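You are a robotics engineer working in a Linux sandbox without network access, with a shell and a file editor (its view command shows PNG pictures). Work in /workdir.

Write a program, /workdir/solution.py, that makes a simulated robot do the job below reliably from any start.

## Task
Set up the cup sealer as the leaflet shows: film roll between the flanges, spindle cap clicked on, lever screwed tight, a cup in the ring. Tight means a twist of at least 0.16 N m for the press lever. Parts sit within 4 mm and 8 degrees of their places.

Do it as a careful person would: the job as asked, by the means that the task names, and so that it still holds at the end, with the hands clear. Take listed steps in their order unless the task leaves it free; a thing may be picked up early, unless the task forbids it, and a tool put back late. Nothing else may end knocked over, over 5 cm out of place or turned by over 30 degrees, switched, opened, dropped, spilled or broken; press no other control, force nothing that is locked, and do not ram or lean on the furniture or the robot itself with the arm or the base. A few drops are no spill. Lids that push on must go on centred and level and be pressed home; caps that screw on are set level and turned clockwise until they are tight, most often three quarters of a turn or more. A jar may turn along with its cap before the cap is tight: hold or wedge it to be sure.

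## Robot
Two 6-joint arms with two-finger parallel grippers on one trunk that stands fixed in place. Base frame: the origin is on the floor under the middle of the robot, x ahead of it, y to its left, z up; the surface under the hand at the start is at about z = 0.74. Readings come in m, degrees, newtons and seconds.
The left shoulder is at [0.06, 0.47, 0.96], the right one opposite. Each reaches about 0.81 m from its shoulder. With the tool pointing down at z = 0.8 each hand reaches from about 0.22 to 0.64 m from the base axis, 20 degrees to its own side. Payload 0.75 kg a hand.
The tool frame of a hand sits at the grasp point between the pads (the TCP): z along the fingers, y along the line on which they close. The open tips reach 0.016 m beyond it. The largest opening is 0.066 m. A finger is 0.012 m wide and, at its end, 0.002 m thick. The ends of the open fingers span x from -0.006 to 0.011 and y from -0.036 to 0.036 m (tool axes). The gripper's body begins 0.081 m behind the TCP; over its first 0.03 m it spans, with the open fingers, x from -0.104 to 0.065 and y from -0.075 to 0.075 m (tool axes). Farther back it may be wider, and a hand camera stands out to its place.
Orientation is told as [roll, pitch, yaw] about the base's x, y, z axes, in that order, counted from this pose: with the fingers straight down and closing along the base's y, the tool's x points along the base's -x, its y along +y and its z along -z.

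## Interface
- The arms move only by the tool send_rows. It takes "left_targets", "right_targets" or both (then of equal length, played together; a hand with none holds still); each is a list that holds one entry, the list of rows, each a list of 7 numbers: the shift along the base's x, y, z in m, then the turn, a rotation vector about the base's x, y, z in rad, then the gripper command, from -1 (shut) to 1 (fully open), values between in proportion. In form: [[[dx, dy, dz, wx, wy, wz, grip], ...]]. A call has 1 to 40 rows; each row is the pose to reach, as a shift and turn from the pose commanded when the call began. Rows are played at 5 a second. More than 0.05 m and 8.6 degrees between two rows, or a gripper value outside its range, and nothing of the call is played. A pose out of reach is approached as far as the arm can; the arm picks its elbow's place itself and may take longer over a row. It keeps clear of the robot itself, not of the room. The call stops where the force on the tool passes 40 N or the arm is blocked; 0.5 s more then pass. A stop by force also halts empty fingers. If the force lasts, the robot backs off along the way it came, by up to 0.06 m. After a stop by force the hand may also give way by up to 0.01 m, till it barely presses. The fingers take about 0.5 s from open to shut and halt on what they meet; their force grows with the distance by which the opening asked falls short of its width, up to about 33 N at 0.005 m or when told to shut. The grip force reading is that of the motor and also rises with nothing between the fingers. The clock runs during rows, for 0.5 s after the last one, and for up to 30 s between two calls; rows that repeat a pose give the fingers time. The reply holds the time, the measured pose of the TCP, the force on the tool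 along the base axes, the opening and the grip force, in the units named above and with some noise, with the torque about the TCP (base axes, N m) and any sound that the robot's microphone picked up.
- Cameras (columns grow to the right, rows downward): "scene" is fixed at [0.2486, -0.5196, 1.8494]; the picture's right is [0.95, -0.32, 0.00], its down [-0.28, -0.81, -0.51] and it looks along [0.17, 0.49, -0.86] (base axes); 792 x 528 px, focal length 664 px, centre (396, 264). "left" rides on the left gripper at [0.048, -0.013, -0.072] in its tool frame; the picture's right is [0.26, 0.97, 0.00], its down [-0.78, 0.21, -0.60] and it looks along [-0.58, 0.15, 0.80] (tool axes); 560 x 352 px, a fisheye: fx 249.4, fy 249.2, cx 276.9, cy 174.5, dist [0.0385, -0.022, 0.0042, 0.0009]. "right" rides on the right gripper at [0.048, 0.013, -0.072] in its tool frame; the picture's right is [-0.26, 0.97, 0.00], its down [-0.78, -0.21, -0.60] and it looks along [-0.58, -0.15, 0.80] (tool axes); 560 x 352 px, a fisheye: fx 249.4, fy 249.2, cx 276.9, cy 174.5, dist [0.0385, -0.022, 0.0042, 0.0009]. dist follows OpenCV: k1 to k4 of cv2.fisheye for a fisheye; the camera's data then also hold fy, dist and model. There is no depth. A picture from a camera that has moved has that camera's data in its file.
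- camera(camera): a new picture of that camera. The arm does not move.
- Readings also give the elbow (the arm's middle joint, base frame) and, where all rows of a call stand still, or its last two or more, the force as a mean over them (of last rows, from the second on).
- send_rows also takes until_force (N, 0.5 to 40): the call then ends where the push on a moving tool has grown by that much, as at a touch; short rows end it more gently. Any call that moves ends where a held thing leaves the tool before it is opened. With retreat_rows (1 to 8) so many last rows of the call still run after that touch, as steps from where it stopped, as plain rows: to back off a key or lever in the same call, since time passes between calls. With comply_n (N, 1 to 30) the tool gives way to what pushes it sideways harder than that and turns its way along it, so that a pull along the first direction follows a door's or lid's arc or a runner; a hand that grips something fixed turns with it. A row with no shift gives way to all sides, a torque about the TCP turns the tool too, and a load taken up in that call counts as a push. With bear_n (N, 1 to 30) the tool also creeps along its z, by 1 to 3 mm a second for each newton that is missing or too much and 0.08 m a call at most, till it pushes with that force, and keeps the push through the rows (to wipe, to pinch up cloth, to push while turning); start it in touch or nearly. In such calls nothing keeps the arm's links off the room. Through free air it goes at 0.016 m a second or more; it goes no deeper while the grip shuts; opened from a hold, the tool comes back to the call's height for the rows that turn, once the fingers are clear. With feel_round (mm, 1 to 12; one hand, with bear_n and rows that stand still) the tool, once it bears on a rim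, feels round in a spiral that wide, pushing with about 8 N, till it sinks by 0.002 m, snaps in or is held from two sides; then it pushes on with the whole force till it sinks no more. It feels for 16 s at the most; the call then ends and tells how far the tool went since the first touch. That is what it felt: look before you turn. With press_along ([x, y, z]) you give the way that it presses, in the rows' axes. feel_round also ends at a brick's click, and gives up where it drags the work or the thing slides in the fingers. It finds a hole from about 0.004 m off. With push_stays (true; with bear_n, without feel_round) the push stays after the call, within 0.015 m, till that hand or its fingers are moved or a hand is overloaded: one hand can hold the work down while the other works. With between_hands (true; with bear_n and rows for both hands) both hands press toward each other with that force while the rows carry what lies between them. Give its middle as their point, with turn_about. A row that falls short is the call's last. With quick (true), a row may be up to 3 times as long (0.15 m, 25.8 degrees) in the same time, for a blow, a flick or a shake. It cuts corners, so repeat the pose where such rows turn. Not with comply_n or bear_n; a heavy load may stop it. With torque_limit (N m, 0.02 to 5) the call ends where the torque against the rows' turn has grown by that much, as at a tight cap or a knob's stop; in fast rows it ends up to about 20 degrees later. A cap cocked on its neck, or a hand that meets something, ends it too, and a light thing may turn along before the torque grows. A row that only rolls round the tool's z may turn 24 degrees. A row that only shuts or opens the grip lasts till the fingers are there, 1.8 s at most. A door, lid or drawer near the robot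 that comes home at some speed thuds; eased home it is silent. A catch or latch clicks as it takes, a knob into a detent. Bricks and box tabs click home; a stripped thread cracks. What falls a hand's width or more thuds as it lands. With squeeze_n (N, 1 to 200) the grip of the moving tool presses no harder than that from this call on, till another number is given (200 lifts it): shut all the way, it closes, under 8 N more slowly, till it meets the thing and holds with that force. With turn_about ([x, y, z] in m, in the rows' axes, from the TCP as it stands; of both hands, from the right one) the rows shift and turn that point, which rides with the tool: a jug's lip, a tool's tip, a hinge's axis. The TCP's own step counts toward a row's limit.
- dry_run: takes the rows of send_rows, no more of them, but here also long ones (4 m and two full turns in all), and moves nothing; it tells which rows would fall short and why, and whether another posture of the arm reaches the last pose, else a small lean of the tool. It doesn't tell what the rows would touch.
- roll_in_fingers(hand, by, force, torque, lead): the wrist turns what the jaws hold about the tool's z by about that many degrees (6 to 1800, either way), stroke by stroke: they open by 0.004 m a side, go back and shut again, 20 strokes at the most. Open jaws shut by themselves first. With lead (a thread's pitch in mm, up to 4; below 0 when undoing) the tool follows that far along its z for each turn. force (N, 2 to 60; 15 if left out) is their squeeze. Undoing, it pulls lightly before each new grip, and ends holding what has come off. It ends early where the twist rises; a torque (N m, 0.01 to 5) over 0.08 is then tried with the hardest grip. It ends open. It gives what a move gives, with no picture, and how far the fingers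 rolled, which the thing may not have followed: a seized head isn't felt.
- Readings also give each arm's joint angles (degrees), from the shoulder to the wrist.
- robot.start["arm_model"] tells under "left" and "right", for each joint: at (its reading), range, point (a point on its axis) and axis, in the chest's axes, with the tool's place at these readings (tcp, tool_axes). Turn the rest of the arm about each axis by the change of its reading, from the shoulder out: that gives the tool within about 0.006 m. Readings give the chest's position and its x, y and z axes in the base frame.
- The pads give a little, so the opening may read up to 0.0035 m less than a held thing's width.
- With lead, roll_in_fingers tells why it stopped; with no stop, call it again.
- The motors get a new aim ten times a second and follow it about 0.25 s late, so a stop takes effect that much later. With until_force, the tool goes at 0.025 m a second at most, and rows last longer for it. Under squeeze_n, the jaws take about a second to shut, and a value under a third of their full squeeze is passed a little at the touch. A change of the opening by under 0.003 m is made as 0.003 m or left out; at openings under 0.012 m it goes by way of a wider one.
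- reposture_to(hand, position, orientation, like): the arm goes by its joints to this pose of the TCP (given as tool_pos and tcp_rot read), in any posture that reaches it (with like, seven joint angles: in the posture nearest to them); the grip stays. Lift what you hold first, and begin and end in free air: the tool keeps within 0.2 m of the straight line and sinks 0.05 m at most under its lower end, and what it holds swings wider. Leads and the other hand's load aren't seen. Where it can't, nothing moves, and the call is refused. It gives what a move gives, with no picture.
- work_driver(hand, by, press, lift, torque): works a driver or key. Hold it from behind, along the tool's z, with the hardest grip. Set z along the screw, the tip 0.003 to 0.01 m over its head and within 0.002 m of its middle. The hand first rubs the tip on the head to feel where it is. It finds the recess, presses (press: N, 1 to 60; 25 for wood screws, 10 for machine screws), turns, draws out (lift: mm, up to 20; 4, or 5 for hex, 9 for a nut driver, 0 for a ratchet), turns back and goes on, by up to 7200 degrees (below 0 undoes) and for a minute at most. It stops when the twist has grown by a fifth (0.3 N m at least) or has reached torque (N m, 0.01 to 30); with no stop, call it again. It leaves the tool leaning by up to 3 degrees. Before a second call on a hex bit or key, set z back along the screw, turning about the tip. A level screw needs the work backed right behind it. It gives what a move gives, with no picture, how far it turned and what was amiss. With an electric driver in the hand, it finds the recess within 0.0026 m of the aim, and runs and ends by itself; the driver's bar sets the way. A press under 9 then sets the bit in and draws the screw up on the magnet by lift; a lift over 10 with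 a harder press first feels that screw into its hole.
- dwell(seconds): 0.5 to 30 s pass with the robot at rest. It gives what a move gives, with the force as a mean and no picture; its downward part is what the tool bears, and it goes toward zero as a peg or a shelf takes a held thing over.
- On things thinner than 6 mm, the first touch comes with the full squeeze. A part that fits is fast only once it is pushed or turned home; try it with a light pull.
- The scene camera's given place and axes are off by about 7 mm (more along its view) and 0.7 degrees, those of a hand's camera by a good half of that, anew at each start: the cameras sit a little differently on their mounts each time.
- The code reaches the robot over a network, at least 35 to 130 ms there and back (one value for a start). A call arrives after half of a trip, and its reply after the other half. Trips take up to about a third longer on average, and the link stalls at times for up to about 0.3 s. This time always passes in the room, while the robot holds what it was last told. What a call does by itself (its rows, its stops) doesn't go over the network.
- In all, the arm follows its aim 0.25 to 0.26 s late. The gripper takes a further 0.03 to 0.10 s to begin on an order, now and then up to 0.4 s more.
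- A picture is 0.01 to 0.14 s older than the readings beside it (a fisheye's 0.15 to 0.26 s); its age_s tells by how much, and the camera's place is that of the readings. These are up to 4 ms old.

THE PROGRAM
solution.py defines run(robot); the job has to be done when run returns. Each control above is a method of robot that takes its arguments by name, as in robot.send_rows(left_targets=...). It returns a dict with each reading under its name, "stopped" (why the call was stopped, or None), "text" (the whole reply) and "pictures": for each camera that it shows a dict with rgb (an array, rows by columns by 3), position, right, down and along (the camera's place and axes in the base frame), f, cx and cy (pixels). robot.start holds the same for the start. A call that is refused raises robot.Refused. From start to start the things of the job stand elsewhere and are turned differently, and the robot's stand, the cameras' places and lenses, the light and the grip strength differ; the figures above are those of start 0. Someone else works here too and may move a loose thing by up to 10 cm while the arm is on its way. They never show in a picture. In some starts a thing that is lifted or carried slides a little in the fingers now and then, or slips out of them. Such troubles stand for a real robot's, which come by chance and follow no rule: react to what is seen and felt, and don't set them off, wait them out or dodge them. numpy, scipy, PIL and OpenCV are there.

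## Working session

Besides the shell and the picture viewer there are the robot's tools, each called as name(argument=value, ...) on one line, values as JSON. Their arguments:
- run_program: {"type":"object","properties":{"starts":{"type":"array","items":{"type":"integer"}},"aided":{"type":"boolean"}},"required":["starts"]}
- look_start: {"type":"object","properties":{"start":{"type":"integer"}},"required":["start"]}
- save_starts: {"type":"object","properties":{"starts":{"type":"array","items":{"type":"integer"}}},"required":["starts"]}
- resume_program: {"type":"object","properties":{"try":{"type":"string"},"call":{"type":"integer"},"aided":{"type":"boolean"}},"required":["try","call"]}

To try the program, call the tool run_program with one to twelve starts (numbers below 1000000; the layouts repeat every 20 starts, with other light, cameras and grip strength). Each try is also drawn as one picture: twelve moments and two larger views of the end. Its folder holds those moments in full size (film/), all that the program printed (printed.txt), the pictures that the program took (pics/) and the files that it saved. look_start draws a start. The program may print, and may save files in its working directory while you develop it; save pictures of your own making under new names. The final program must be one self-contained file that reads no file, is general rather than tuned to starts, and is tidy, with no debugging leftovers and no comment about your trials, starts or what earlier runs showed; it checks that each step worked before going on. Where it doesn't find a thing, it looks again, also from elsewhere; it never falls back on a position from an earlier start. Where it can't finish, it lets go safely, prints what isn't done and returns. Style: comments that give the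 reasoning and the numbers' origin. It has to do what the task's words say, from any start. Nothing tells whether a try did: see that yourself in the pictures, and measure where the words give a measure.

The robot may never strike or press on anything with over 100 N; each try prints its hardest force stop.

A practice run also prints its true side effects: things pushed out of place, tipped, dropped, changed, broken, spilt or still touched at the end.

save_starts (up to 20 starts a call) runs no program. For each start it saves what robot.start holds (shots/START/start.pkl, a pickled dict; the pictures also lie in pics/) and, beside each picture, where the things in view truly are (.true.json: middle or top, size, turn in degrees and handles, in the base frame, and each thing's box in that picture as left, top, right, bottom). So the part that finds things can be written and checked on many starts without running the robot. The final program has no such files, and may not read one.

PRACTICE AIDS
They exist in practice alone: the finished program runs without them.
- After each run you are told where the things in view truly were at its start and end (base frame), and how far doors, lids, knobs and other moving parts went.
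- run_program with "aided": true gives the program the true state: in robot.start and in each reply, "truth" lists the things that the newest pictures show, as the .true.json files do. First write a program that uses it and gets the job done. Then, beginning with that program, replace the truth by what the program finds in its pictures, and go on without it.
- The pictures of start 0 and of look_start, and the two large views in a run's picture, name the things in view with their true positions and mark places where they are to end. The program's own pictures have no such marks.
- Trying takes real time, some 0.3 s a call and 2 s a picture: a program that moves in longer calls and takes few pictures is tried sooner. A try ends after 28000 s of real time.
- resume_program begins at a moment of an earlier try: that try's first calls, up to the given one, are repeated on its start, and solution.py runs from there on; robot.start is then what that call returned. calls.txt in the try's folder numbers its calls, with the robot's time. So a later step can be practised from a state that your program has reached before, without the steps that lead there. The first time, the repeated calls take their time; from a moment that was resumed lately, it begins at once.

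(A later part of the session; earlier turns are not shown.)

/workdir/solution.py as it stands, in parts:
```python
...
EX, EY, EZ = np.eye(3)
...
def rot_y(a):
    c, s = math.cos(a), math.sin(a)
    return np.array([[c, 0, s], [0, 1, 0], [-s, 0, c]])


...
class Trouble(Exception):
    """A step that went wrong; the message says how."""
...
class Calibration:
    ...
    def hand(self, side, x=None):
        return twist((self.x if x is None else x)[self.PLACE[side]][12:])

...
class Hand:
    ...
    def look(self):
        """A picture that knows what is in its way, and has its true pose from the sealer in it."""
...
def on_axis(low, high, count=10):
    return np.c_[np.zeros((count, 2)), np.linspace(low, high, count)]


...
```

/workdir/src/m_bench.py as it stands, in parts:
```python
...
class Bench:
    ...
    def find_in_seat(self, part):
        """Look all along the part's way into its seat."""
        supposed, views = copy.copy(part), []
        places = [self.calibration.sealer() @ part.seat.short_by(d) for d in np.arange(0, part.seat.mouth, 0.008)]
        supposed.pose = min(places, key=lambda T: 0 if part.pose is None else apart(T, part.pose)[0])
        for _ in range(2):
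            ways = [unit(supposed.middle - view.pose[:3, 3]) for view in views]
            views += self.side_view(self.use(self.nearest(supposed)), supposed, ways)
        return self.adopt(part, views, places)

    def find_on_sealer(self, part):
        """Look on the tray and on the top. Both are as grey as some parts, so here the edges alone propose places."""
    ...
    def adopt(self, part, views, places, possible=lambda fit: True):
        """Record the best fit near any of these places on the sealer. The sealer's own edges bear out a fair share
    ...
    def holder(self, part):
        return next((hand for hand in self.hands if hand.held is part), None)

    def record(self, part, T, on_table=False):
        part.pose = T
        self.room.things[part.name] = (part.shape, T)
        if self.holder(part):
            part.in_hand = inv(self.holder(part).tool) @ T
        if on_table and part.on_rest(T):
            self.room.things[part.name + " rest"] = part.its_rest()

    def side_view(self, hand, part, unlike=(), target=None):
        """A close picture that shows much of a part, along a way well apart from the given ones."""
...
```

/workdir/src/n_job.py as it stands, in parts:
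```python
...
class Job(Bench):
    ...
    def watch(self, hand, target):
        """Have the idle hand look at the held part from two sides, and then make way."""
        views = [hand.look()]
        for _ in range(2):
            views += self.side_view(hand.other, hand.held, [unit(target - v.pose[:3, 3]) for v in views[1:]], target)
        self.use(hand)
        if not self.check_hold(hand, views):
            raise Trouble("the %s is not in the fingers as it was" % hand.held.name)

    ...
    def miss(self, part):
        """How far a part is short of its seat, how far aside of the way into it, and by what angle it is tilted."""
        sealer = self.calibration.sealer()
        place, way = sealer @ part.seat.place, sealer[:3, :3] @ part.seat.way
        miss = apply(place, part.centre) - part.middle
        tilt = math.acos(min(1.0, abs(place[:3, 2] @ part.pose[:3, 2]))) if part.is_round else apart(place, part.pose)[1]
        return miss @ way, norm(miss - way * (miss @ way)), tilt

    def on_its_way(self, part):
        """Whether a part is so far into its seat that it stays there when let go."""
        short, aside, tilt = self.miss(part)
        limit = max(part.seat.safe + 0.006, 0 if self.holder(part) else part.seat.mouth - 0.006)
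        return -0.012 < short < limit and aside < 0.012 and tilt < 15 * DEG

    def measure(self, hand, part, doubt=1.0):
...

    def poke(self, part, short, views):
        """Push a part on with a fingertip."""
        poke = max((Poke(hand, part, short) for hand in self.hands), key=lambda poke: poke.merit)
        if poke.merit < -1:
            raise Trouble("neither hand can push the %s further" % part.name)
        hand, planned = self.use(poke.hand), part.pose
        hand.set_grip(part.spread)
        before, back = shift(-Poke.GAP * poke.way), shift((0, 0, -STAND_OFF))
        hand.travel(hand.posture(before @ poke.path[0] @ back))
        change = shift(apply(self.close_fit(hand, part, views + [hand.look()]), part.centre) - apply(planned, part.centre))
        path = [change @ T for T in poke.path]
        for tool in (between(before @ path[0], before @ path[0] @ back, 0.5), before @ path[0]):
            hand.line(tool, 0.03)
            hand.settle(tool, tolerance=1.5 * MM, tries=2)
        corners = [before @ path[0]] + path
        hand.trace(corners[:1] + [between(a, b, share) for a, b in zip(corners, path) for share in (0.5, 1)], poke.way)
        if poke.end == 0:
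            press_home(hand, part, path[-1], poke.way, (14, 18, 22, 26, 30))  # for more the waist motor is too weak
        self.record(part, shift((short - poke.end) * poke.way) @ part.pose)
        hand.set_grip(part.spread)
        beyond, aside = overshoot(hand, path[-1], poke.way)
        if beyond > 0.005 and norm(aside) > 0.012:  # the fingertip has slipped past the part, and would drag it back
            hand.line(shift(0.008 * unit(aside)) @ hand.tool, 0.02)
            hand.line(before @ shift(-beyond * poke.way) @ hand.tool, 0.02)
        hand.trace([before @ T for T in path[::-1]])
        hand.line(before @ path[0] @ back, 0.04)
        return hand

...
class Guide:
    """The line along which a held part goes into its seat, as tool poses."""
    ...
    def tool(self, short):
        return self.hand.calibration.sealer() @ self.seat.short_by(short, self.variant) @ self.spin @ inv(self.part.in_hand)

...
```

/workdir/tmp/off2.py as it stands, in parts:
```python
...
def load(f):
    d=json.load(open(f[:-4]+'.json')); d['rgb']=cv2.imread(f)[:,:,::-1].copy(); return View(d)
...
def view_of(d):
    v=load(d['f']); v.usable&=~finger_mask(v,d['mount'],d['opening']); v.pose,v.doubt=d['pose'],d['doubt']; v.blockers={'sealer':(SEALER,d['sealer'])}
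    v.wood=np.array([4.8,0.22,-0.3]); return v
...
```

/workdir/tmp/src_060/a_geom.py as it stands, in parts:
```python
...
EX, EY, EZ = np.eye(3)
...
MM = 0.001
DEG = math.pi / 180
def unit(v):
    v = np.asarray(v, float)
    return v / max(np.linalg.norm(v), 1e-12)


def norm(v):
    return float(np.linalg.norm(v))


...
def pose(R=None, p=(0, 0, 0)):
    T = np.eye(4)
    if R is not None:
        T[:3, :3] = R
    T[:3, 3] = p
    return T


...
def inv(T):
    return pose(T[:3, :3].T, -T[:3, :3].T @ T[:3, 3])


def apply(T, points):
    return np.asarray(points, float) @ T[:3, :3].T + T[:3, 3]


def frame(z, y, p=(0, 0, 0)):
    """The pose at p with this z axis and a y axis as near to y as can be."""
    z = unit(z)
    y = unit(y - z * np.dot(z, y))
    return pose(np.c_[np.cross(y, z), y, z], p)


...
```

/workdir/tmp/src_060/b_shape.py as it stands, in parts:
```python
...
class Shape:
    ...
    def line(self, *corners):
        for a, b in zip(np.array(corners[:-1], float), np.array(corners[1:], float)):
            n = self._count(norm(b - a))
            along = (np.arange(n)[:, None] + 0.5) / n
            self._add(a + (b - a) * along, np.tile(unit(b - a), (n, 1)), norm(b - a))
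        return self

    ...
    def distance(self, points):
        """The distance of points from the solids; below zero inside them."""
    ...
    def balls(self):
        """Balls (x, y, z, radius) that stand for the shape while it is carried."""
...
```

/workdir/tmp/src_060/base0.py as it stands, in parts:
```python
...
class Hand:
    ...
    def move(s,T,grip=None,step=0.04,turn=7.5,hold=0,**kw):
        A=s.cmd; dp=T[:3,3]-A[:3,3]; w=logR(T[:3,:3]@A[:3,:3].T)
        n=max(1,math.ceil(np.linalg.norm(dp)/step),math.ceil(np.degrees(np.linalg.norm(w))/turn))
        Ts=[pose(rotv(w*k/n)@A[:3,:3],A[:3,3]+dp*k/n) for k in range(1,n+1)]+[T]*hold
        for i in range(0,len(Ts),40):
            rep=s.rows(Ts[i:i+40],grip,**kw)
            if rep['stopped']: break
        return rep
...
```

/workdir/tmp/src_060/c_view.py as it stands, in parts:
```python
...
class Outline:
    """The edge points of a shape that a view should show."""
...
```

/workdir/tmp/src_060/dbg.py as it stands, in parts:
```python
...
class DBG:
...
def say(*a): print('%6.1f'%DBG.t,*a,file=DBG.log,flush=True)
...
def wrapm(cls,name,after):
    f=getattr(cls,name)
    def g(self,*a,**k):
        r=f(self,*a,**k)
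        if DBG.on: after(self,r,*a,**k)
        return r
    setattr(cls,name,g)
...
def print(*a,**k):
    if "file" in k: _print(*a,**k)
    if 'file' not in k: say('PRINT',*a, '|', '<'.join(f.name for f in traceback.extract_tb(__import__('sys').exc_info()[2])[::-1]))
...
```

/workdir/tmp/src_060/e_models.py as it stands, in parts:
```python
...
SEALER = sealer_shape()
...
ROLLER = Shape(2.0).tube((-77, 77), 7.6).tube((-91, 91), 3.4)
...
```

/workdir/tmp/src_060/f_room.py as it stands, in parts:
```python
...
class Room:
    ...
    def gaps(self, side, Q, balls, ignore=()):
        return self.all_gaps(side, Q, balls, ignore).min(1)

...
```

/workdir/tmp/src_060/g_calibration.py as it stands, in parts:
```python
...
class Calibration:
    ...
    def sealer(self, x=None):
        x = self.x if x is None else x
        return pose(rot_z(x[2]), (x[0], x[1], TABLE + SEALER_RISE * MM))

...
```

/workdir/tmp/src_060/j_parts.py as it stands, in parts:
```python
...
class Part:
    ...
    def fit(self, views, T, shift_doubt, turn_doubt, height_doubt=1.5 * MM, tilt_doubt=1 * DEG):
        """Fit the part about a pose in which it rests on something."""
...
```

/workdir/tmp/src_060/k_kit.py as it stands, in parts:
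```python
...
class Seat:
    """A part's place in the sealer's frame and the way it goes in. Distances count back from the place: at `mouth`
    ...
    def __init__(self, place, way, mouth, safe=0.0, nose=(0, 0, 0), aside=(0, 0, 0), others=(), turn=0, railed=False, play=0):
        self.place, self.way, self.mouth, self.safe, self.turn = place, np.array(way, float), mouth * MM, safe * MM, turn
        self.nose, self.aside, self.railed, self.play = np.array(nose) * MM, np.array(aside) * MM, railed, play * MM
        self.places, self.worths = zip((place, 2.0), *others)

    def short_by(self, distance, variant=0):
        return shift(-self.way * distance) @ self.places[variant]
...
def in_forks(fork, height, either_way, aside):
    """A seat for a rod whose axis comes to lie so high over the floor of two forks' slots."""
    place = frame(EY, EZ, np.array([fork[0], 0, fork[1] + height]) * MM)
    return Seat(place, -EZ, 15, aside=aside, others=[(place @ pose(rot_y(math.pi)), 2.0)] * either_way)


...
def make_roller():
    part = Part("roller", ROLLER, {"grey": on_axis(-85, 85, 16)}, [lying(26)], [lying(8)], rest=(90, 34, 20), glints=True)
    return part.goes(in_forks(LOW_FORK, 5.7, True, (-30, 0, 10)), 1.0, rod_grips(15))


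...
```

View /workdir/tmp/v.png

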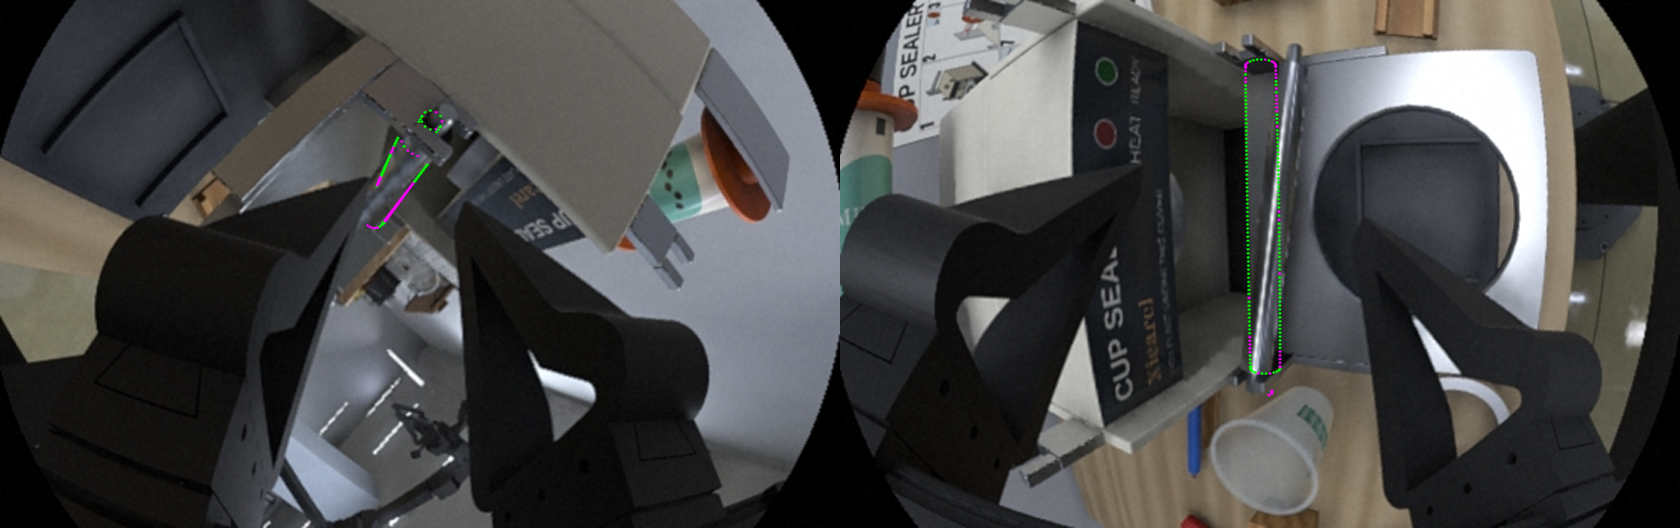

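```bash
cd /workdir && cat > tmp/t_rod2.py <<'EOF'
import sys; sys.path.insert(0,'/workdir/tmp')
from off2 import *
import time, itertools
np.set_printoptions(precision=1,suppress=True,linewidth=200)
part=make_roller()
E=np.array([(0,0,-0.082),(0,0,0.082)])
def ends(sealer,T): return (apply(inv(sealer),apply(T,E))-apply(part.seat.place,E))*1000
def rivals():
    home=apply(part.seat.place,E); offs=np.array([(0,0,0),(-7,0,13),(7,0,13),(-18,0,-22),(18,0,-22)])*MM
    offs=[o for o in offs if SEALER.distance((home+o)[:1])[0]>0]
    return [frame(home[1]+b-home[0]-a,EZ,(home[0]+a+home[1]+b)/2) for a in offs for b in offs]
def candidates(run):
    D=pickle.load(open('/workdir/tmp/views_%s.pkl'%run,'rb')); ns=sorted(D)
    # the release picture: fingers half open near the low fork
    def near(n):
        p=apply(inv(D[n]['sealer']),D[n]['tool'][:3,3]); return np.hypot(p[0]+.04,p[2]-.163)<0.075 and abs(p[1])<.13 and 0.02<D[n]['opening']<0.036
    first=next(n for n in ns if near(n) and n>150)
    out=[]
    for n in ns:
        if n>=first and D[n]['fit']:
            v=view_of(D[n]); o=Outline(v,ROLLER,D[n]['sealer']@part.seat.place)
            span=np.ptp(o.points[:,2]) if len(o.points) else 0
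            way=unit(apply(D[n]['sealer']@part.seat.place,part.centre)-v.pose[:3,3])
            out.append((n,o.weights.sum(),span,way))
    return D,first,out
if __name__=='__main__':
  R=rivals()
  for run in sys.argv[1:]:
    D,first,C=candidates(run); sealer=D[max(D)]['sealer']
    nxt=[c[0] for c in C if c[0]>first][0]
    good=[c for c in C if c[1]>75 and c[2]>0.13]
    sets=[(first,nxt)]
    pairs=[(a[0],b[0]) for a,b in itertools.combinations(good,2) if abs(math.atan2(a[3][0],-a[3][2])-math.atan2(b[3][0],-b[3][2]))>35*DEG]
    rng=np.random.default_rng(0); sets+=[pairs[i] for i in rng.permutation(len(pairs))[:3]]
    for ns in sets:
        views=[view_of(D[n]) for n in ns]; t=time.time()
        fits=[part.fit(views,sealer@T,2*MM,1.2*DEG,2*MM,1.2*DEG) for T in R]
        dev=np.array([np.linalg.norm(ends(sealer,f.pose)[:,[0,2]],axis=1).max() for f in fits]); sh=np.array([f.share for f in fits])
        k=np.argmax(np.where(dev>7,sh,0))
        print(run[-3:],ns,'seat %.2f dev %.1f | rival %.2f'%(sh[0],dev[0],sh[k]),ends(sealer,fits[k].pose)[:,[0,2]].ravel().round(),'margin %+.2f'%(sh[0]-sh[k]),flush=True)
EOF
export OMP_NUM_THREADS=1; (python3 tmp/t_rod2.py 061_start41{3,2,4,5,6,7,8,9} 060_start41{0,1} > tmp/a.txt 2>&1 & python3 tmp/t_rod2.py 060_start40{0,1,2,3,4,5,6,7,8,9} > tmp/b.txt 2>&1; wait); cat tmp/a.txt tmp/b.txt | tr -s ' '
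```

```text
413 (289, 291) seat 0.56 dev 8.7 | rival 0.68 [-17. -21. -0. 0.] margin -0.12
413 (291, 396) seat 0.36 dev 4.3 | rival 0.60 [-16. -22. -0. -0.] margin -0.24
413 (306, 337) seat 0.52 dev 3.0 | rival 0.76 [-18. -20. 0. -0.] margin -0.25
413 (291, 426) seat 0.30 dev 2.2 | rival 0.62 [-16. -23. -0. 0.] margin -0.32
Traceback (most recent call last):
 File "/workdir/tmp/t_rod2.py", line 29, in <module>
 D,first,C=candidates(run); sealer=D[max(D)]['sealer']
 ~~~~~~~~~~^^^^^
 File "/workdir/tmp/t_rod2.py", line 17, in candidates
 first=next(n for n in ns if near(n) and n>150)
StopIteration
400 (248, 250) seat 0.31 dev 1.3 | rival 0.38 [-6. 16. 5. 11.] margin -0.08
400 (263, 473) seat 0.70 dev 1.4 | rival 0.52 [-17. -17. -2. -1.] margin +0.18
400 (406, 473) seat 0.65 dev 1.4 | rival 0.54 [-1. -1. -3. 13.] margin +0.11
400 (400, 406) seat 0.64 dev 1.5 | rival 0.53 [ 1. -3. -3. 13.] margin +0.11
401 (295, 297) seat 0.71 dev 0.9 | rival 0.60 [-11. 6. 1. -1.] margin +0.11
401 (297, 422) seat 0.61 dev 1.1 | rival 0.56 [-8. 16. 1. -2.] margin +0.06
401 (313, 422) seat 0.61 dev 1.3 | rival 0.58 [-0. 6. 1. 13.] margin +0.04
401 (313, 330) seat 0.77 dev 0.9 | rival 0.62 [ 6. 10. 6. 10.] margin +0.15
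Traceback (most recent call last):
 File "/workdir/tmp/t_rod2.py", line 29, in <module>
 D,first,C=candidates(run); sealer=D[max(D)]['sealer']
 ~~~~~~~~~~^^^^^
 File "/workdir/tmp/t_rod2.py", line 17, in candidates
 first=next(n for n in ns if near(n) and n>150)
StopIteration
```

```bash
cd /workdir && python3 - <<'EOF'
s=open('tmp/t_rod2.py').read()
s=s.replace(" and 0.02<D[n]['opening']<0.036","")
s=s.replace("first=next(n for n in ns if near(n) and n>150)","first=next(n for a,n,b in zip(ns,ns[1:],ns[2:]) if near(n) and n>150 and D[a]['side']!=D[n]['side']==D[b]['side'])\n    D[first]['opening']=0.028")
s=s.replace("np.hypot(p[0]+.04,p[2]-.163)<0.075","np.hypot(p[0]+.04,p[2]-.163)<0.085")
open('tmp/t_rod2.py','w').write(s)
EOF
export OMP_NUM_THREADS=1; (python3 tmp/t_rod2.py 061_start41{3,2,4,5,6,7,8,9} 060_start41{0,1} > tmp/a.txt 2>&1 & python3 tmp/t_rod2.py 060_start40{0,1,2,3,4,5,6,7,8,9} > tmp/b.txt 2>&1; wait); cat tmp/a.txt tmp/b.txt | tr -s ' ' | sed 's/ | rival//; s/\[.*\] margin//; s/seat //' | paste - - - - | cut -c1-200
```

```text
413 (289, 291) 0.56 dev 8.5 0.68  -0.12	413 (291, 396) 0.36 dev 4.3 0.60  -0.24	413 (306, 337) 0.52 dev 3.0 0.76  -0.25	413 (291, 426) 0.30 dev 2.2 0.62  -0.32
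412 (290, 292) 0.76 dev 0.6 0.65  +0.11	412 (290, 431) 0.73 dev 0.5 0.62  +0.11	412 (306, 437) 0.77 dev 1.5 0.57  +0.20	412 (290, 407) 0.74 dev 0.6 0.52  +0.22
414 (328, 330) 0.67 dev 5.6 0.66  +0.01	414 (350, 477) 0.70 dev 0.4 0.62  +0.08	414 (346, 477) 0.77 dev 0.5 0.67  +0.10	414 (436, 477) 0.69 dev 0.7 0.54  +0.15
415 (306, 308) 0.65 dev 1.2 0.56  +0.09	415 (392, 425) 0.76 dev 0.8 0.64  +0.12	415 (339, 392) 0.80 dev 1.0 0.70  +0.10	415 (308, 392) 0.75 dev 0.9 0.68  +0.07
416 (300, 302) 0.76 dev 2.0 0.64  +0.12	416 (300, 443) 0.76 dev 2.0 0.71  +0.05	416 (415, 432) 0.71 dev 2.6 0.54  +0.17	416 (348, 475) 0.69 dev 1.5 0.73  -0.04
417 (273, 275) 0.65 dev 2.1 0.62  +0.03	417 (273, 341) 0.76 dev 0.6 0.63  +0.13	417 (275, 323) 0.64 dev 1.6 0.49  +0.15	417 (275, 289) 0.65 dev 1.4 0.53  +0.12
418 (317, 321) 0.67 dev 0.7 0.56  +0.11	418 (317, 383) 0.70 dev 0.9 0.56  +0.14	418 (336, 470) 0.76 dev 1.3 0.67  +0.09	418 (321, 365) 0.74 dev 0.8 0.66  +0.08
419 (340, 342) 0.73 dev 2.0 0.60  +0.13	419 (340, 474) 0.68 dev 1.6 0.45  +0.23	419 (372, 486) 0.67 dev 1.9 0.59  +0.08	419 (342, 386) 0.74 dev 1.8 0.66  +0.09
410 (284, 286) 0.67 dev 1.2 0.60  +0.07	410 (302, 428) 0.56 dev 0.8 0.49  +0.07	410 (302, 470) 0.80 dev 1.1 0.63  +0.18	410 (286, 428) 0.54 dev 1.0 0.49  +0.05
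411 (304, 306) 0.66 dev 1.0 0.66  -0.00	411 (319, 368) 0.78 dev 0.6 0.70  +0.07	411 (319, 427) 0.77 dev 0.4 0.70  +0.07	411 (306, 427) 0.69 dev 0.4 0.63  +0.06
400 (263, 266) 0.73 dev 0.9 0.64  +0.09	400 (263, 473) 0.71 dev 1.4 0.49  +0.22	400 (406, 473) 0.65 dev 1.4 0.54  +0.11	400 (400, 406) 0.64 dev 1.5 0.53  +0.11
401 (295, 297) 0.71 dev 0.9 0.60  +0.11	401 (297, 422) 0.61 dev 1.1 0.56  +0.06	401 (313, 422) 0.61 dev 1.3 0.58  +0.04	401 (313, 330) 0.77 dev 0.9 0.62  +0.15
402 (298, 301) 0.71 dev 1.2 0.53  +0.18	402 (301, 370) 0.75 dev 1.0 0.65  +0.10	402 (335, 370) 0.73 dev 1.4 0.66  +0.08	402 (351, 419) 0.78 dev 1.0 0.66  +0.12
403 (294, 296) 0.69 dev 0.8 0.61  +0.08	403 (311, 446) 0.77 dev 0.9 0.63  +0.13	403 (296, 446) 0.74 dev 1.0 0.66  +0.08	403 (311, 327) 0.73 dev 1.6 0.60  +0.14
404 (376, 379) 0.76 dev 1.5 0.62  +0.14	404 (379, 444) 0.76 dev 1.3 0.69  +0.07	404 (444, 492) 0.76 dev 1.2 0.70  +0.06	404 (444, 479) 0.68 dev 1.2 0.57  +0.11
405 (315, 318) 0.74 dev 0.9 0.63  +0.11	405 (331, 482) 0.66 dev 1.6 0.53  +0.13	405 (425, 482) 0.64 dev 1.3 0.58  +0.06	405 (396, 425) 0.74 dev 1.0 0.61  +0.12
406 (319, 321) 0.74 dev 0.9 0.65  +0.09	406 (337, 450) 0.64 dev 3.5 0.58  +0.06	406 (400, 420) 0.68 dev 1.4 0.53  +0.14	406 (342, 462) 0.70 dev 1.5 0.64  +0.06
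407 (311, 314) 0.75 dev 1.5 0.70  +0.05	407 (344, 386) 0.74 dev 1.2 0.69  +0.05	407 (311, 386) 0.72 dev 1.1 0.53  +0.19	407 (329, 386) 0.75 dev 1.1 0.71  +0.05
408 (301, 304) 0.72 dev 2.1 0.54  +0.18	408 (304, 376) 0.76 dev 1.9 0.62  +0.14	408 (376, 433) 0.75 dev 0.9 0.64  +0.11	408 (304, 384) 0.76 dev 1.9 0.64  +0.12
409 (297, 299) 0.66 dev 2.7 0.66  +0.01	409 (297, 435) 0.60 dev 4.7 0.51  +0.09	409 (331, 435) 0.61 dev 6.4 0.53  +0.08	409 (299, 346) 0.71 dev 1.8 0.62  +0.09
```

```bash
cd /workdir && python3 - <<'EOF'
import re
def sub(f,a,b):
    s=open(f).read(); assert s.count(a)==1,(f,a,s.count(a)); open(f,'w').write(s.replace(a,b))
sub('src/k_kit.py','''        self.places, self.worths = zip((place, 2.0), *others)
''','''        self.places, self.worths = zip((place, 2.0), *others)
        self.slots, self.landings = [], []  # for a rod: where its ends belong, and all the places in which it may come to lie
''')
sub('src/k_kit.py','''    """A seat for a rod whose axis comes to lie so high over the floor of two forks' slots."""
    place = frame(EY, EZ, np.array([fork[0], 0, fork[1] + height]) * MM)
    return Seat(place, -EZ, 15, aside=aside, others=[(place @ pose(rot_y(math.pi)), 2.0)] * either_way)
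''','''    """A seat for a rod whose axis comes to lie so high over the floor of two forks' slots. An end that misses its slot
    stays on top of the fork, or drops before or behind it where the sealer leaves room."""
    place = frame(EY, EZ, np.array([fork[0], 0, fork[1] + height]) * MM)
    seat = Seat(place, -EZ, 15, aside=aside, others=[(place @ pose(rot_y(math.pi)), 2.0)] * either_way)
    seat.slots = apply(place, on_axis(-82, 82, 2) * MM)
    misses = np.array([(0, 0, 0), (-7, 0, 13), (0, 0, 15), (7, 0, 13), (-18, 0, -22), (18, 0, -22)]) * MM
    misses = misses[SEALER.distance(seat.slots[0] + misses) > 0]
    seat.landings = [frame(b - a, EZ, (a + b) / 2) for a in seat.slots[0] + misses for b in seat.slots[1] + misses]
    return seat
''')
sub('src/m_bench.py','''        return self.adopt(part, views, places)

    def find_on_sealer''','''        return self.adopt(part, views, places + [self.calibration.sealer() @ T for T in part.seat.landings])

    def find_on_sealer''')
sub('src/n_job.py','''        """Whether a part is so far into its seat that it stays there when let go."""
        short, aside, tilt = self.miss(part)
''','''        """Whether a part is so far into its seat that it stays there when let go."""
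        if part.seat.landings and not self.holder(part):
            return self.in_slots(part, part.pose)
        short, aside, tilt = self.miss(part)
''')
sub('src/n_job.py','''    def on_its_way(self, part):''','''    def in_slots(self, part, T):
        """Whether a rod at this pose has both its ends in the forks; one that has missed is 14 mm off or more."""
        slots = apply(inv(T) @ self.calibration.sealer(), part.seat.slots)
        return np.linalg.norm(slots[:, :2], axis=1).max() < 7 * MM

    def on_its_way(self, part):''')
sub('src/n_job.py','''        views = [hand.look()]
        for _ in range(3):
            views += self.side_view(hand, part, [unit(part.middle - view.pose[:3, 3]) for view in views])
            fit = part.fit(views, part.pose, *np.array([3 * MM, 3 * DEG, 3 * MM, 3 * DEG]) * doubt)
''','''        if part.seat.landings:
            return self.measure_rod(hand, part)
        views = [hand.look()]
        for _ in range(3):
            views += self.side_view(hand, part, [unit(part.middle - view.pose[:3, 3]) for view in views])
            fit = part.fit(views, part.pose, *np.array([3 * MM, 3 * DEG, 3 * MM, 3 * DEG]) * doubt)
''')
sub('src/n_job.py','''    def poke(self, part, short, views):''','''    def measure_rod(self, hand, part):
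        """The sealer's edges run along a rod and can pass for its outline. So all the places in which it may have landed
        are tried, in more and more views, until the slots are clearly better or worse than any other."""
        views, sealer = [hand.look()], self.calibration.sealer
        for count in range(1, 5):
            views += self.side_view(hand, part, [unit(part.middle - view.pose[:3, 3]) for view in views])
            if count > 1:
                fits = [part.fit(views, sealer() @ T, 2 * MM, 1.2 * DEG, 2 * MM, 1.2 * DEG) for T in part.seat.landings]
                best = max(fits, key=lambda fit: fit.share)
                rivals = [fit.share for fit in fits if self.in_slots(part, fit.pose) != self.in_slots(part, best.pose)]
                if best.share > 0.55 and best.share > max(rivals, default=0) + 0.04:
                    break
        if not best.believable or best.share < 0.5:
            raise Trouble("the %s isn't seen where it was put" % part.name)
        self.record(part, best.pose)
        return views

    def poke(self, part, short, views):''')
EOF
./build.sh && cp solution.py tmp/new.py && cat > tmp/t_rod3.py <<'EOF'
import sys,os; sys.path.insert(0,'/workdir/tmp'); os.environ['SOL']='/workdir/tmp/new.py'
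from off2 import *
import time, itertools
part={'roller':make_roller,'winder':make_winder}[sys.argv[1]](); fork=part.seat.place[:3,3]
def dev(sealer,T): return np.linalg.norm(apply(inv(T)@sealer,part.seat.slots)[:,:2],axis=1).max()*1000
for run in sys.argv[2:]:
    D=pickle.load(open('/workdir/tmp/views_%s.pkl'%run,'rb')); ns=sorted(D); sealer=D[max(D)]['sealer']
    def near(n,f):
        p=apply(inv(sealer),D[n]['tool'][:3,3]); return np.hypot(p[0]-f[0],p[2]-f[2])<0.085 and abs(p[1])<.13
    def release(f,after): return next(n for a,n,b in zip(ns,ns[1:],ns[2:]) if near(n,f) and n>after and D[a]['side']!=D[n]['side']==D[b]['side'])
    r0=first=release((-.04,0,.163),150)
    if part.name=='winder': first=release(fork,r0+12)
    D[first]['opening']=0.028; C={}
    for n in ns:
        if D[n]['fit']:
            v=view_of(D[n]); o=Outline(v,part.shape,sealer@part.seat.place)
            if o.weights.sum()>55 and np.ptp(o.points[:,2])>0.12:
                w=unit(apply(sealer,fork)-v.pose[:3,3]); C[n]=math.atan2(w[0],-w[2])
    rng=np.random.default_rng(0); out=[]
    for label,pool,k in (('in',[n for n in C if n>=first],3),('absent',[n for n in C if n<r0-25],2)):
        sets=[c for c in itertools.combinations(pool,3) if np.ptp([C[n] for n in c])>35*DEG]
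        sets=[sets[i] for i in rng.permutation(len(sets))[:k]]
        if label=='in': sets=[(first,ns[ns.index(first)+1])]+sets
        for c in sets:
            views=[view_of(D[n]) for n in c]; t=time.time()
            fits=[part.fit(views,sealer@T,2*MM,1.2*DEG,2*MM,1.2*DEG) for T in part.seat.landings]; t=time.time()-t
            d=np.array([dev(sealer,f.pose) for f in fits]); sh=np.array([f.share for f in fits])
            out.append('%s%.2f%+.2f'%('A' if label=='absent' else '',(sh*(d<7)).max(),(sh*(d<7)).max()-(sh*(d>=7)).max()))
    print(run[-3:],first,' '.join(out),'%.0fs'%t,flush=True)
EOF
export OMP_NUM_THREADS=1; R=$(ls -d runs/06[01]_start* | xargs -n1 basename); (timeout 570 python3 tmp/t_rod3.py roller $R > tmp/a.txt 2>&1 & timeout 570 python3 tmp/t_rod3.py winder $R > tmp/b.txt 2>&1; wait); cat tmp/a.txt; echo; cat tmp/b.txt
```

```text
400 263 0.73+0.09 0.69+0.07 0.74+0.11 0.69+0.09 1s
401 295 0.71+0.09 0.67+0.08 0.73+0.13 0.66+0.08 1s
402 298 0.72+0.19 0.69+0.15 0.67+0.12 0.76+0.06 A0.22-0.01 A0.24-0.10 1s
403 294 0.69+0.08 0.71+0.12 0.77+0.10 0.75+0.08 A0.14-0.23 A0.22-0.10 1s
404 376 0.76+0.14 0.67+0.07 0.69+0.08 0.58+0.06 A0.25-0.09 1s
405 315 0.74+0.11 0.75+0.17 0.65+0.12 0.76+0.07 1s
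406 319 0.74+0.09 0.71+0.07 0.69+0.06 0.75+0.07 1s
407 311 0.75+0.05 0.73+0.05 0.71+0.12 0.76+0.02 1s
408 301 0.72+0.18 0.70+0.03 0.77+0.08 0.63+0.06 1s
409 297 0.67+0.01 0.73+0.14 0.69+0.12 0.76+0.05 A0.16-0.19 A0.16-0.16 1s
410 284 0.67+0.07 0.58+0.05 0.66+0.07 0.64+0.04 1s
411 304 0.67-0.00 0.69+0.09 0.67+0.14 0.71+0.08 A0.00-0.35 A0.00-0.38 1s
412 290 0.77+0.12 0.73+0.11 0.74+0.15 0.75+0.09 1s
413 289 0.00-0.68 0.51-0.26 0.44-0.29 0.52-0.23 A0.17-0.15 A0.32-0.08 1s
414 328 0.67+0.01 0.71+0.08 0.75+0.08 0.72+0.10 A0.32+0.00 A0.32-0.02 1s
415 306 0.65+0.09 0.69+0.08 0.76+0.07 0.68+0.06 1s
416 300 0.76+0.12 0.77+0.12 0.78+0.12 0.74+0.18 1s
417 273 0.65+0.03 0.73+0.11 0.62+0.06 0.59+0.09 1s
418 317 0.67+0.11 0.74+0.13 0.75+0.09 0.67+0.20 2s
419 340 0.73+0.07 0.75+0.02 0.73+0.14 0.76+0.04 1s

400 296 0.79+0.19 0.79+0.18 0.80+0.11 0.75+0.20 A0.36-0.08 A0.34-0.04 2s
401 328 0.79+0.24 0.77+0.15 0.76+0.12 0.80+0.02 A0.21-0.10 A0.22-0.05 2s
402 332 0.78+0.21 0.72+0.24 0.79+0.19 0.80+0.25 A0.00-0.56 A0.24-0.08 6s
403 325 0.78+0.25 0.74+0.21 0.73+0.22 0.76+0.24 A0.26-0.06 A0.24-0.01 2s
404 407 0.82+0.17 0.78+0.19 0.82+0.16 0.82+0.09 A0.33-0.06 A0.24-0.08 2s
405 344 0.80+0.22 0.77+0.15 0.73+0.19 0.74+0.07 A0.26-0.06 A0.17-0.19 2s
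406 351 0.80+0.13 0.70+0.19 0.67+0.13 0.74+0.17 A0.26-0.01 A0.30+0.01 2s
407 342 0.81+0.21 0.78+0.22 0.74+0.17 0.75+0.21 A0.22-0.15 A0.00-0.36 1s
408 334 0.78+0.13 0.77+0.18 0.78+0.15 0.79+0.16 A0.16-0.26 A0.00-0.41 5s
409 329 0.80+0.23 0.79+0.24 0.79+0.13 0.78+0.12 A0.15-0.11 A0.16-0.13 1s
410 315 0.00-0.81 0.51-0.14 0.71+0.09 0.68+0.09 A0.20-0.15 A0.22-0.10 2s
411 333 0.79+0.16 0.81+0.12 0.79+0.18 0.80+0.15 A0.25-0.03 A0.27-0.03 3s
412 319 0.78+0.21 0.78+0.25 0.77+0.21 0.77+0.17 A0.29-0.03 A0.28-0.11 2s
413 319 0.80+0.22 A0.23-0.22 A0.21-0.18 1s
414 360 0.79+0.20 0.73+0.18 0.78+0.14 0.73+0.23 A0.25+0.01 A0.25-0.01 2s
415 339 0.80+0.18 0.76+0.19 0.71+0.16 0.74+0.19 A0.26-0.06 A0.29-0.01 1s
416 319 0.38-0.05 0.48+0.03 0.75+0.19 0.70+0.06 A0.25-0.09 A0.28-0.04 1s
417 306 0.77+0.14 0.69+0.13 0.65+0.15 0.67+0.16 A0.19-0.05 A0.21-0.02 1s
418 338 0.34-0.09 0.74+0.23 0.60+0.15 0.58+0.15 A0.31-0.02 A0.28-0.11 2s
419 370 0.80+0.11 0.80+0.26 0.75+0.11 0.80+0.29 A0.24-0.04 A0.27-0.00 2s
```

```bash
cd /workdir && cat >> src/dbg.py <<'EOF'

_send=Hand.send
def send(h,*a,**k):
    try: return _send(h,*a,**k)
    except Stopped as s:
        names=[n for n in h.room.things if n not in h.room.own[h.side]]
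        g={n:h.room.gaps(h.side,h.q,h.balls(),[m for m in names if m!=n])[0] for n in names}
        say('STOP',h.side,str(s)[-150:-60],'q',(h.q/DEG).round(),'F',h.force,'tool',h.tool[:3,3]*1000,'held',h.held and h.held.name,'near',[(n,round(g[n]*1000)) for n in sorted(g,key=g.get)[:2]],'<'.join(f.name for f in traceback.extract_stack()[::-1][1:12] if f.name!='g'))
        raise
Hand.send=send
wrapm(Job,'measure_rod',lambda b,r,h,p: say('ROD',p.name,len(r),'views, ends off',np.linalg.norm(apply(inv(p.pose)@b.calibration.sealer(),p.seat.slots)[:,:2],axis=1)*1000))
EOF
cat > src/miss.py <<'EOF'

# development only: the first placement of each rod is turned, so that one end misses its fork
_enter=Guide.enter; MISSED=set()
def enter(g):
    p=g.part
    if g.seat.landings and p.name not in MISSED:
        MISSED.add(p.name); lots=np.random.default_rng(int(DBG.t*10))
        end=lots.integers(2); way=-1 if p.name=='roller' else lots.choice((-1,1)); size=lots.uniform(7,15)*MM
        a,b=g.seat.slots+np.outer(np.arange(2)==end,EX)*way*size
        seat=copy.copy(g.seat); move=frame(b-a,EZ,(a+b)/2)@inv(seat.place); seat.places=[move@T for T in seat.places]; g.seat=seat
        say('INJECT',p.name,end,way*size/MM); g.hand.line(g.tool(seat.mouth+0.006),0.02)
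        _enter(g); return True
    return _enter(g)
Guide.enter=enter
EOF
./build.sh src/dbg.py src/miss.py && sed -n 1,116p src/f_room.py
```

```text
# ---------------------------------------------------------------- keeping clear

class Trouble(Exception):
    """A step that went wrong; the message says how."""


class NoPath(Trouble):
    """A posture that can't be reached without touching something."""


SETBACKS = (Trouble, ValueError)  # numpy raises the latter where a fit or a search has nothing to work with


class Room:
    """What is known to stand where, and paths that keep clear of it."""

    def __init__(self):
        self.things = {"furniture": (FURNITURE, np.eye(4))}
        self.floor = TABLE  # nothing may go below this height
        self.own = {side: () for side in SENSE}  # the names of each arm's own links and load
        self.lots = np.random.default_rng(1)

    def gaps(self, side, Q, balls, ignore=()):
        return self.all_gaps(side, Q, balls, ignore).min(1)

    def all_gaps(self, side, Q, balls, ignore=()):
        """For each posture, how far the things are from each ball that rides on the tool and from five along the forearm."""
        T, elbows = forward_many(side, np.atleast_2d(Q))
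        wrists = T[:, :3, 3] - HAND * T[:, :3, 2]
        forearm = elbows[:, None] + (wrists - elbows)[:, None] * np.linspace(0.25, 0.85, 5)[:, None]
        centres = np.concatenate([balls[:, :3] @ T[:, :3, :3].transpose(0, 2, 1) + T[:, None, :3, 3], forearm], axis=1)
        radii = np.r_[balls[:, 3], [0.04] * 5]
        return self.distance(centres.reshape(-1, 3), (*ignore, *self.own[side])).reshape(len(T), -1) - radii

    def distance(self, points, ignore=(), floor=None):
        """The distance of points from the things and the floor, as far as it is under 0.08 m."""
        nearest = np.minimum(points[:, 2] - (self.floor if floor is None else floor), 0.08)
        for name, (shape, T) in self.things.items():
            if name not in ignore:
                local = apply(inv(T), points)
                k = np.flatnonzero(np.maximum(shape.bounds[0] - local, local - shape.bounds[1]).max(1) < nearest.clip(0))
                if len(k):
                    nearest[k] = np.minimum(nearest[k], shape.distance(local[k]))
        return nearest

    def hidden(self, eye, points, ignore=()):
        hidden = np.zeros(len(points), bool)
        for name, (shape, T) in self.things.items():
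            if name not in ignore:
                hidden |= shape.hides(apply(inv(T), eye), apply(inv(T), points))
        return hidden

    def route(self, side, start, goal, balls, margin):
        """Postures from start to goal, joined by straight lines in joint space that keep the margin, or None.

        What is closer to something at an end only has to draw away from it. Trees of free
        lines grow from both ends toward postures drawn by lot until they meet; corners are cut afterwards."""
        ends = np.array([start, goal])
        end_gaps, end_tools = self.all_gaps(side, ends, balls), forward_many(side, ends)[0]
        end_gaps = np.minimum(end_gaps - 0.002, 0.6 * end_gaps)

        def reach(a, b):
            """The last free posture on the line from a to b."""
            Q = np.linspace(a, b, int(effort(a - b) / (0.4 * margin + 0.005)) + 3)
            for first in range(0, len(Q), 12):
                part = Q[first:first + 12]
                away = np.linalg.norm(forward_many(side, part)[0][:, None, :3, 3] - end_tools[:, :3, 3], axis=2)
                needed = np.minimum(margin, (end_gaps + 4 * margin * away[..., None]).min(1))
                free = (self.all_gaps(side, part, balls) > needed).all(1)
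                if not free.all():
                    return Q[max(first + free.argmin() - 1, 0)]
            return b

        def grow(tree, target):
            branch = tree[effort(np.array([branch[-1] for branch in tree]) - target).argmin()]
            tree.append(branch + [reach(branch[-1], target)])
            return tree[-1]

        if reach(start, goal) is goal:
            return [start, goal]
        # The gaps run along the table's edge and upward, so the trees begin with straight runs in these ways.
        trees, paths = ([[start]], [[goal]]), []
        for tree, tool in zip(trees, end_tools):
            for way in (EY, -EY, EZ, -tool[:3, 2]):
                branch = tree[0]
                for q in inverse(side, shifts(np.outer((0.05, 0.1, 0.17, 0.25), way)) @ tool):
                    if slack(q) < -3 * DEG or effort(q - branch[-1]) > 0.25 or reach(branch[-1], q) is not q:
                        break
                    branch = branch + [q]
                    tree.append(branch)
        # The lots lie about the straight way but higher, or a step from a branch. The elbow stays well bent.
        vias = (start + (goal - start) * self.lots.uniform(-0.2, 1.2, (160, 1)).clip(0, 1)
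                + self.lots.normal((0, -0.7, 0, 0, 0, 0), 1, (160, 6)) * self.lots.uniform(0.05, 0.5, (160, 1)))
        tips = forward_many(side, self.lots.choice([branch[-1] for tree in trees for branch in tree], 160))[0]
        vias = self.lots.permutation(np.r_[vias, inverse(side, shifts(self.lots.normal((0, 0, 0.06), 0.06, (160, 3))) @ tips)])
        vias = vias[(slack(vias) > -3 * DEG) & (vias[:, 2] > min(WELL_BENT, start[2], goal[2]))]
        for k, via in enumerate(vias[self.gaps(side, vias, balls) > margin] if len(vias) else []):
            one = grow(trees[k % 2], via)
            two = grow(trees[1 - k % 2], one[-1])
            if two[-1] is one[-1]:
                path, corners = (one + two[-2::-1])[::-1 if k % 2 else 1], [0]
                while corners[-1] < len(path) - 1:
                    i = corners[-1]
                    corners.append(next(j for j in range(len(path) - 1, i, -1)
                                        if j == i + 1 or reach(path[i], path[j]) is path[j]))
                paths.append([path[i] for i in corners])
                if len(paths) == 4:
                    break
        return min(paths, key=lambda path: (effort(np.diff(path, axis=0)) + 0.06).sum(), default=None)


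def effort(change):
    """Roughly how far, in m, the hand travels for a change of posture."""
    return np.linalg.norm(change * (0.6, 0.6, 0.45, 0.2, 0.25, 0.15), axis=-1)
```

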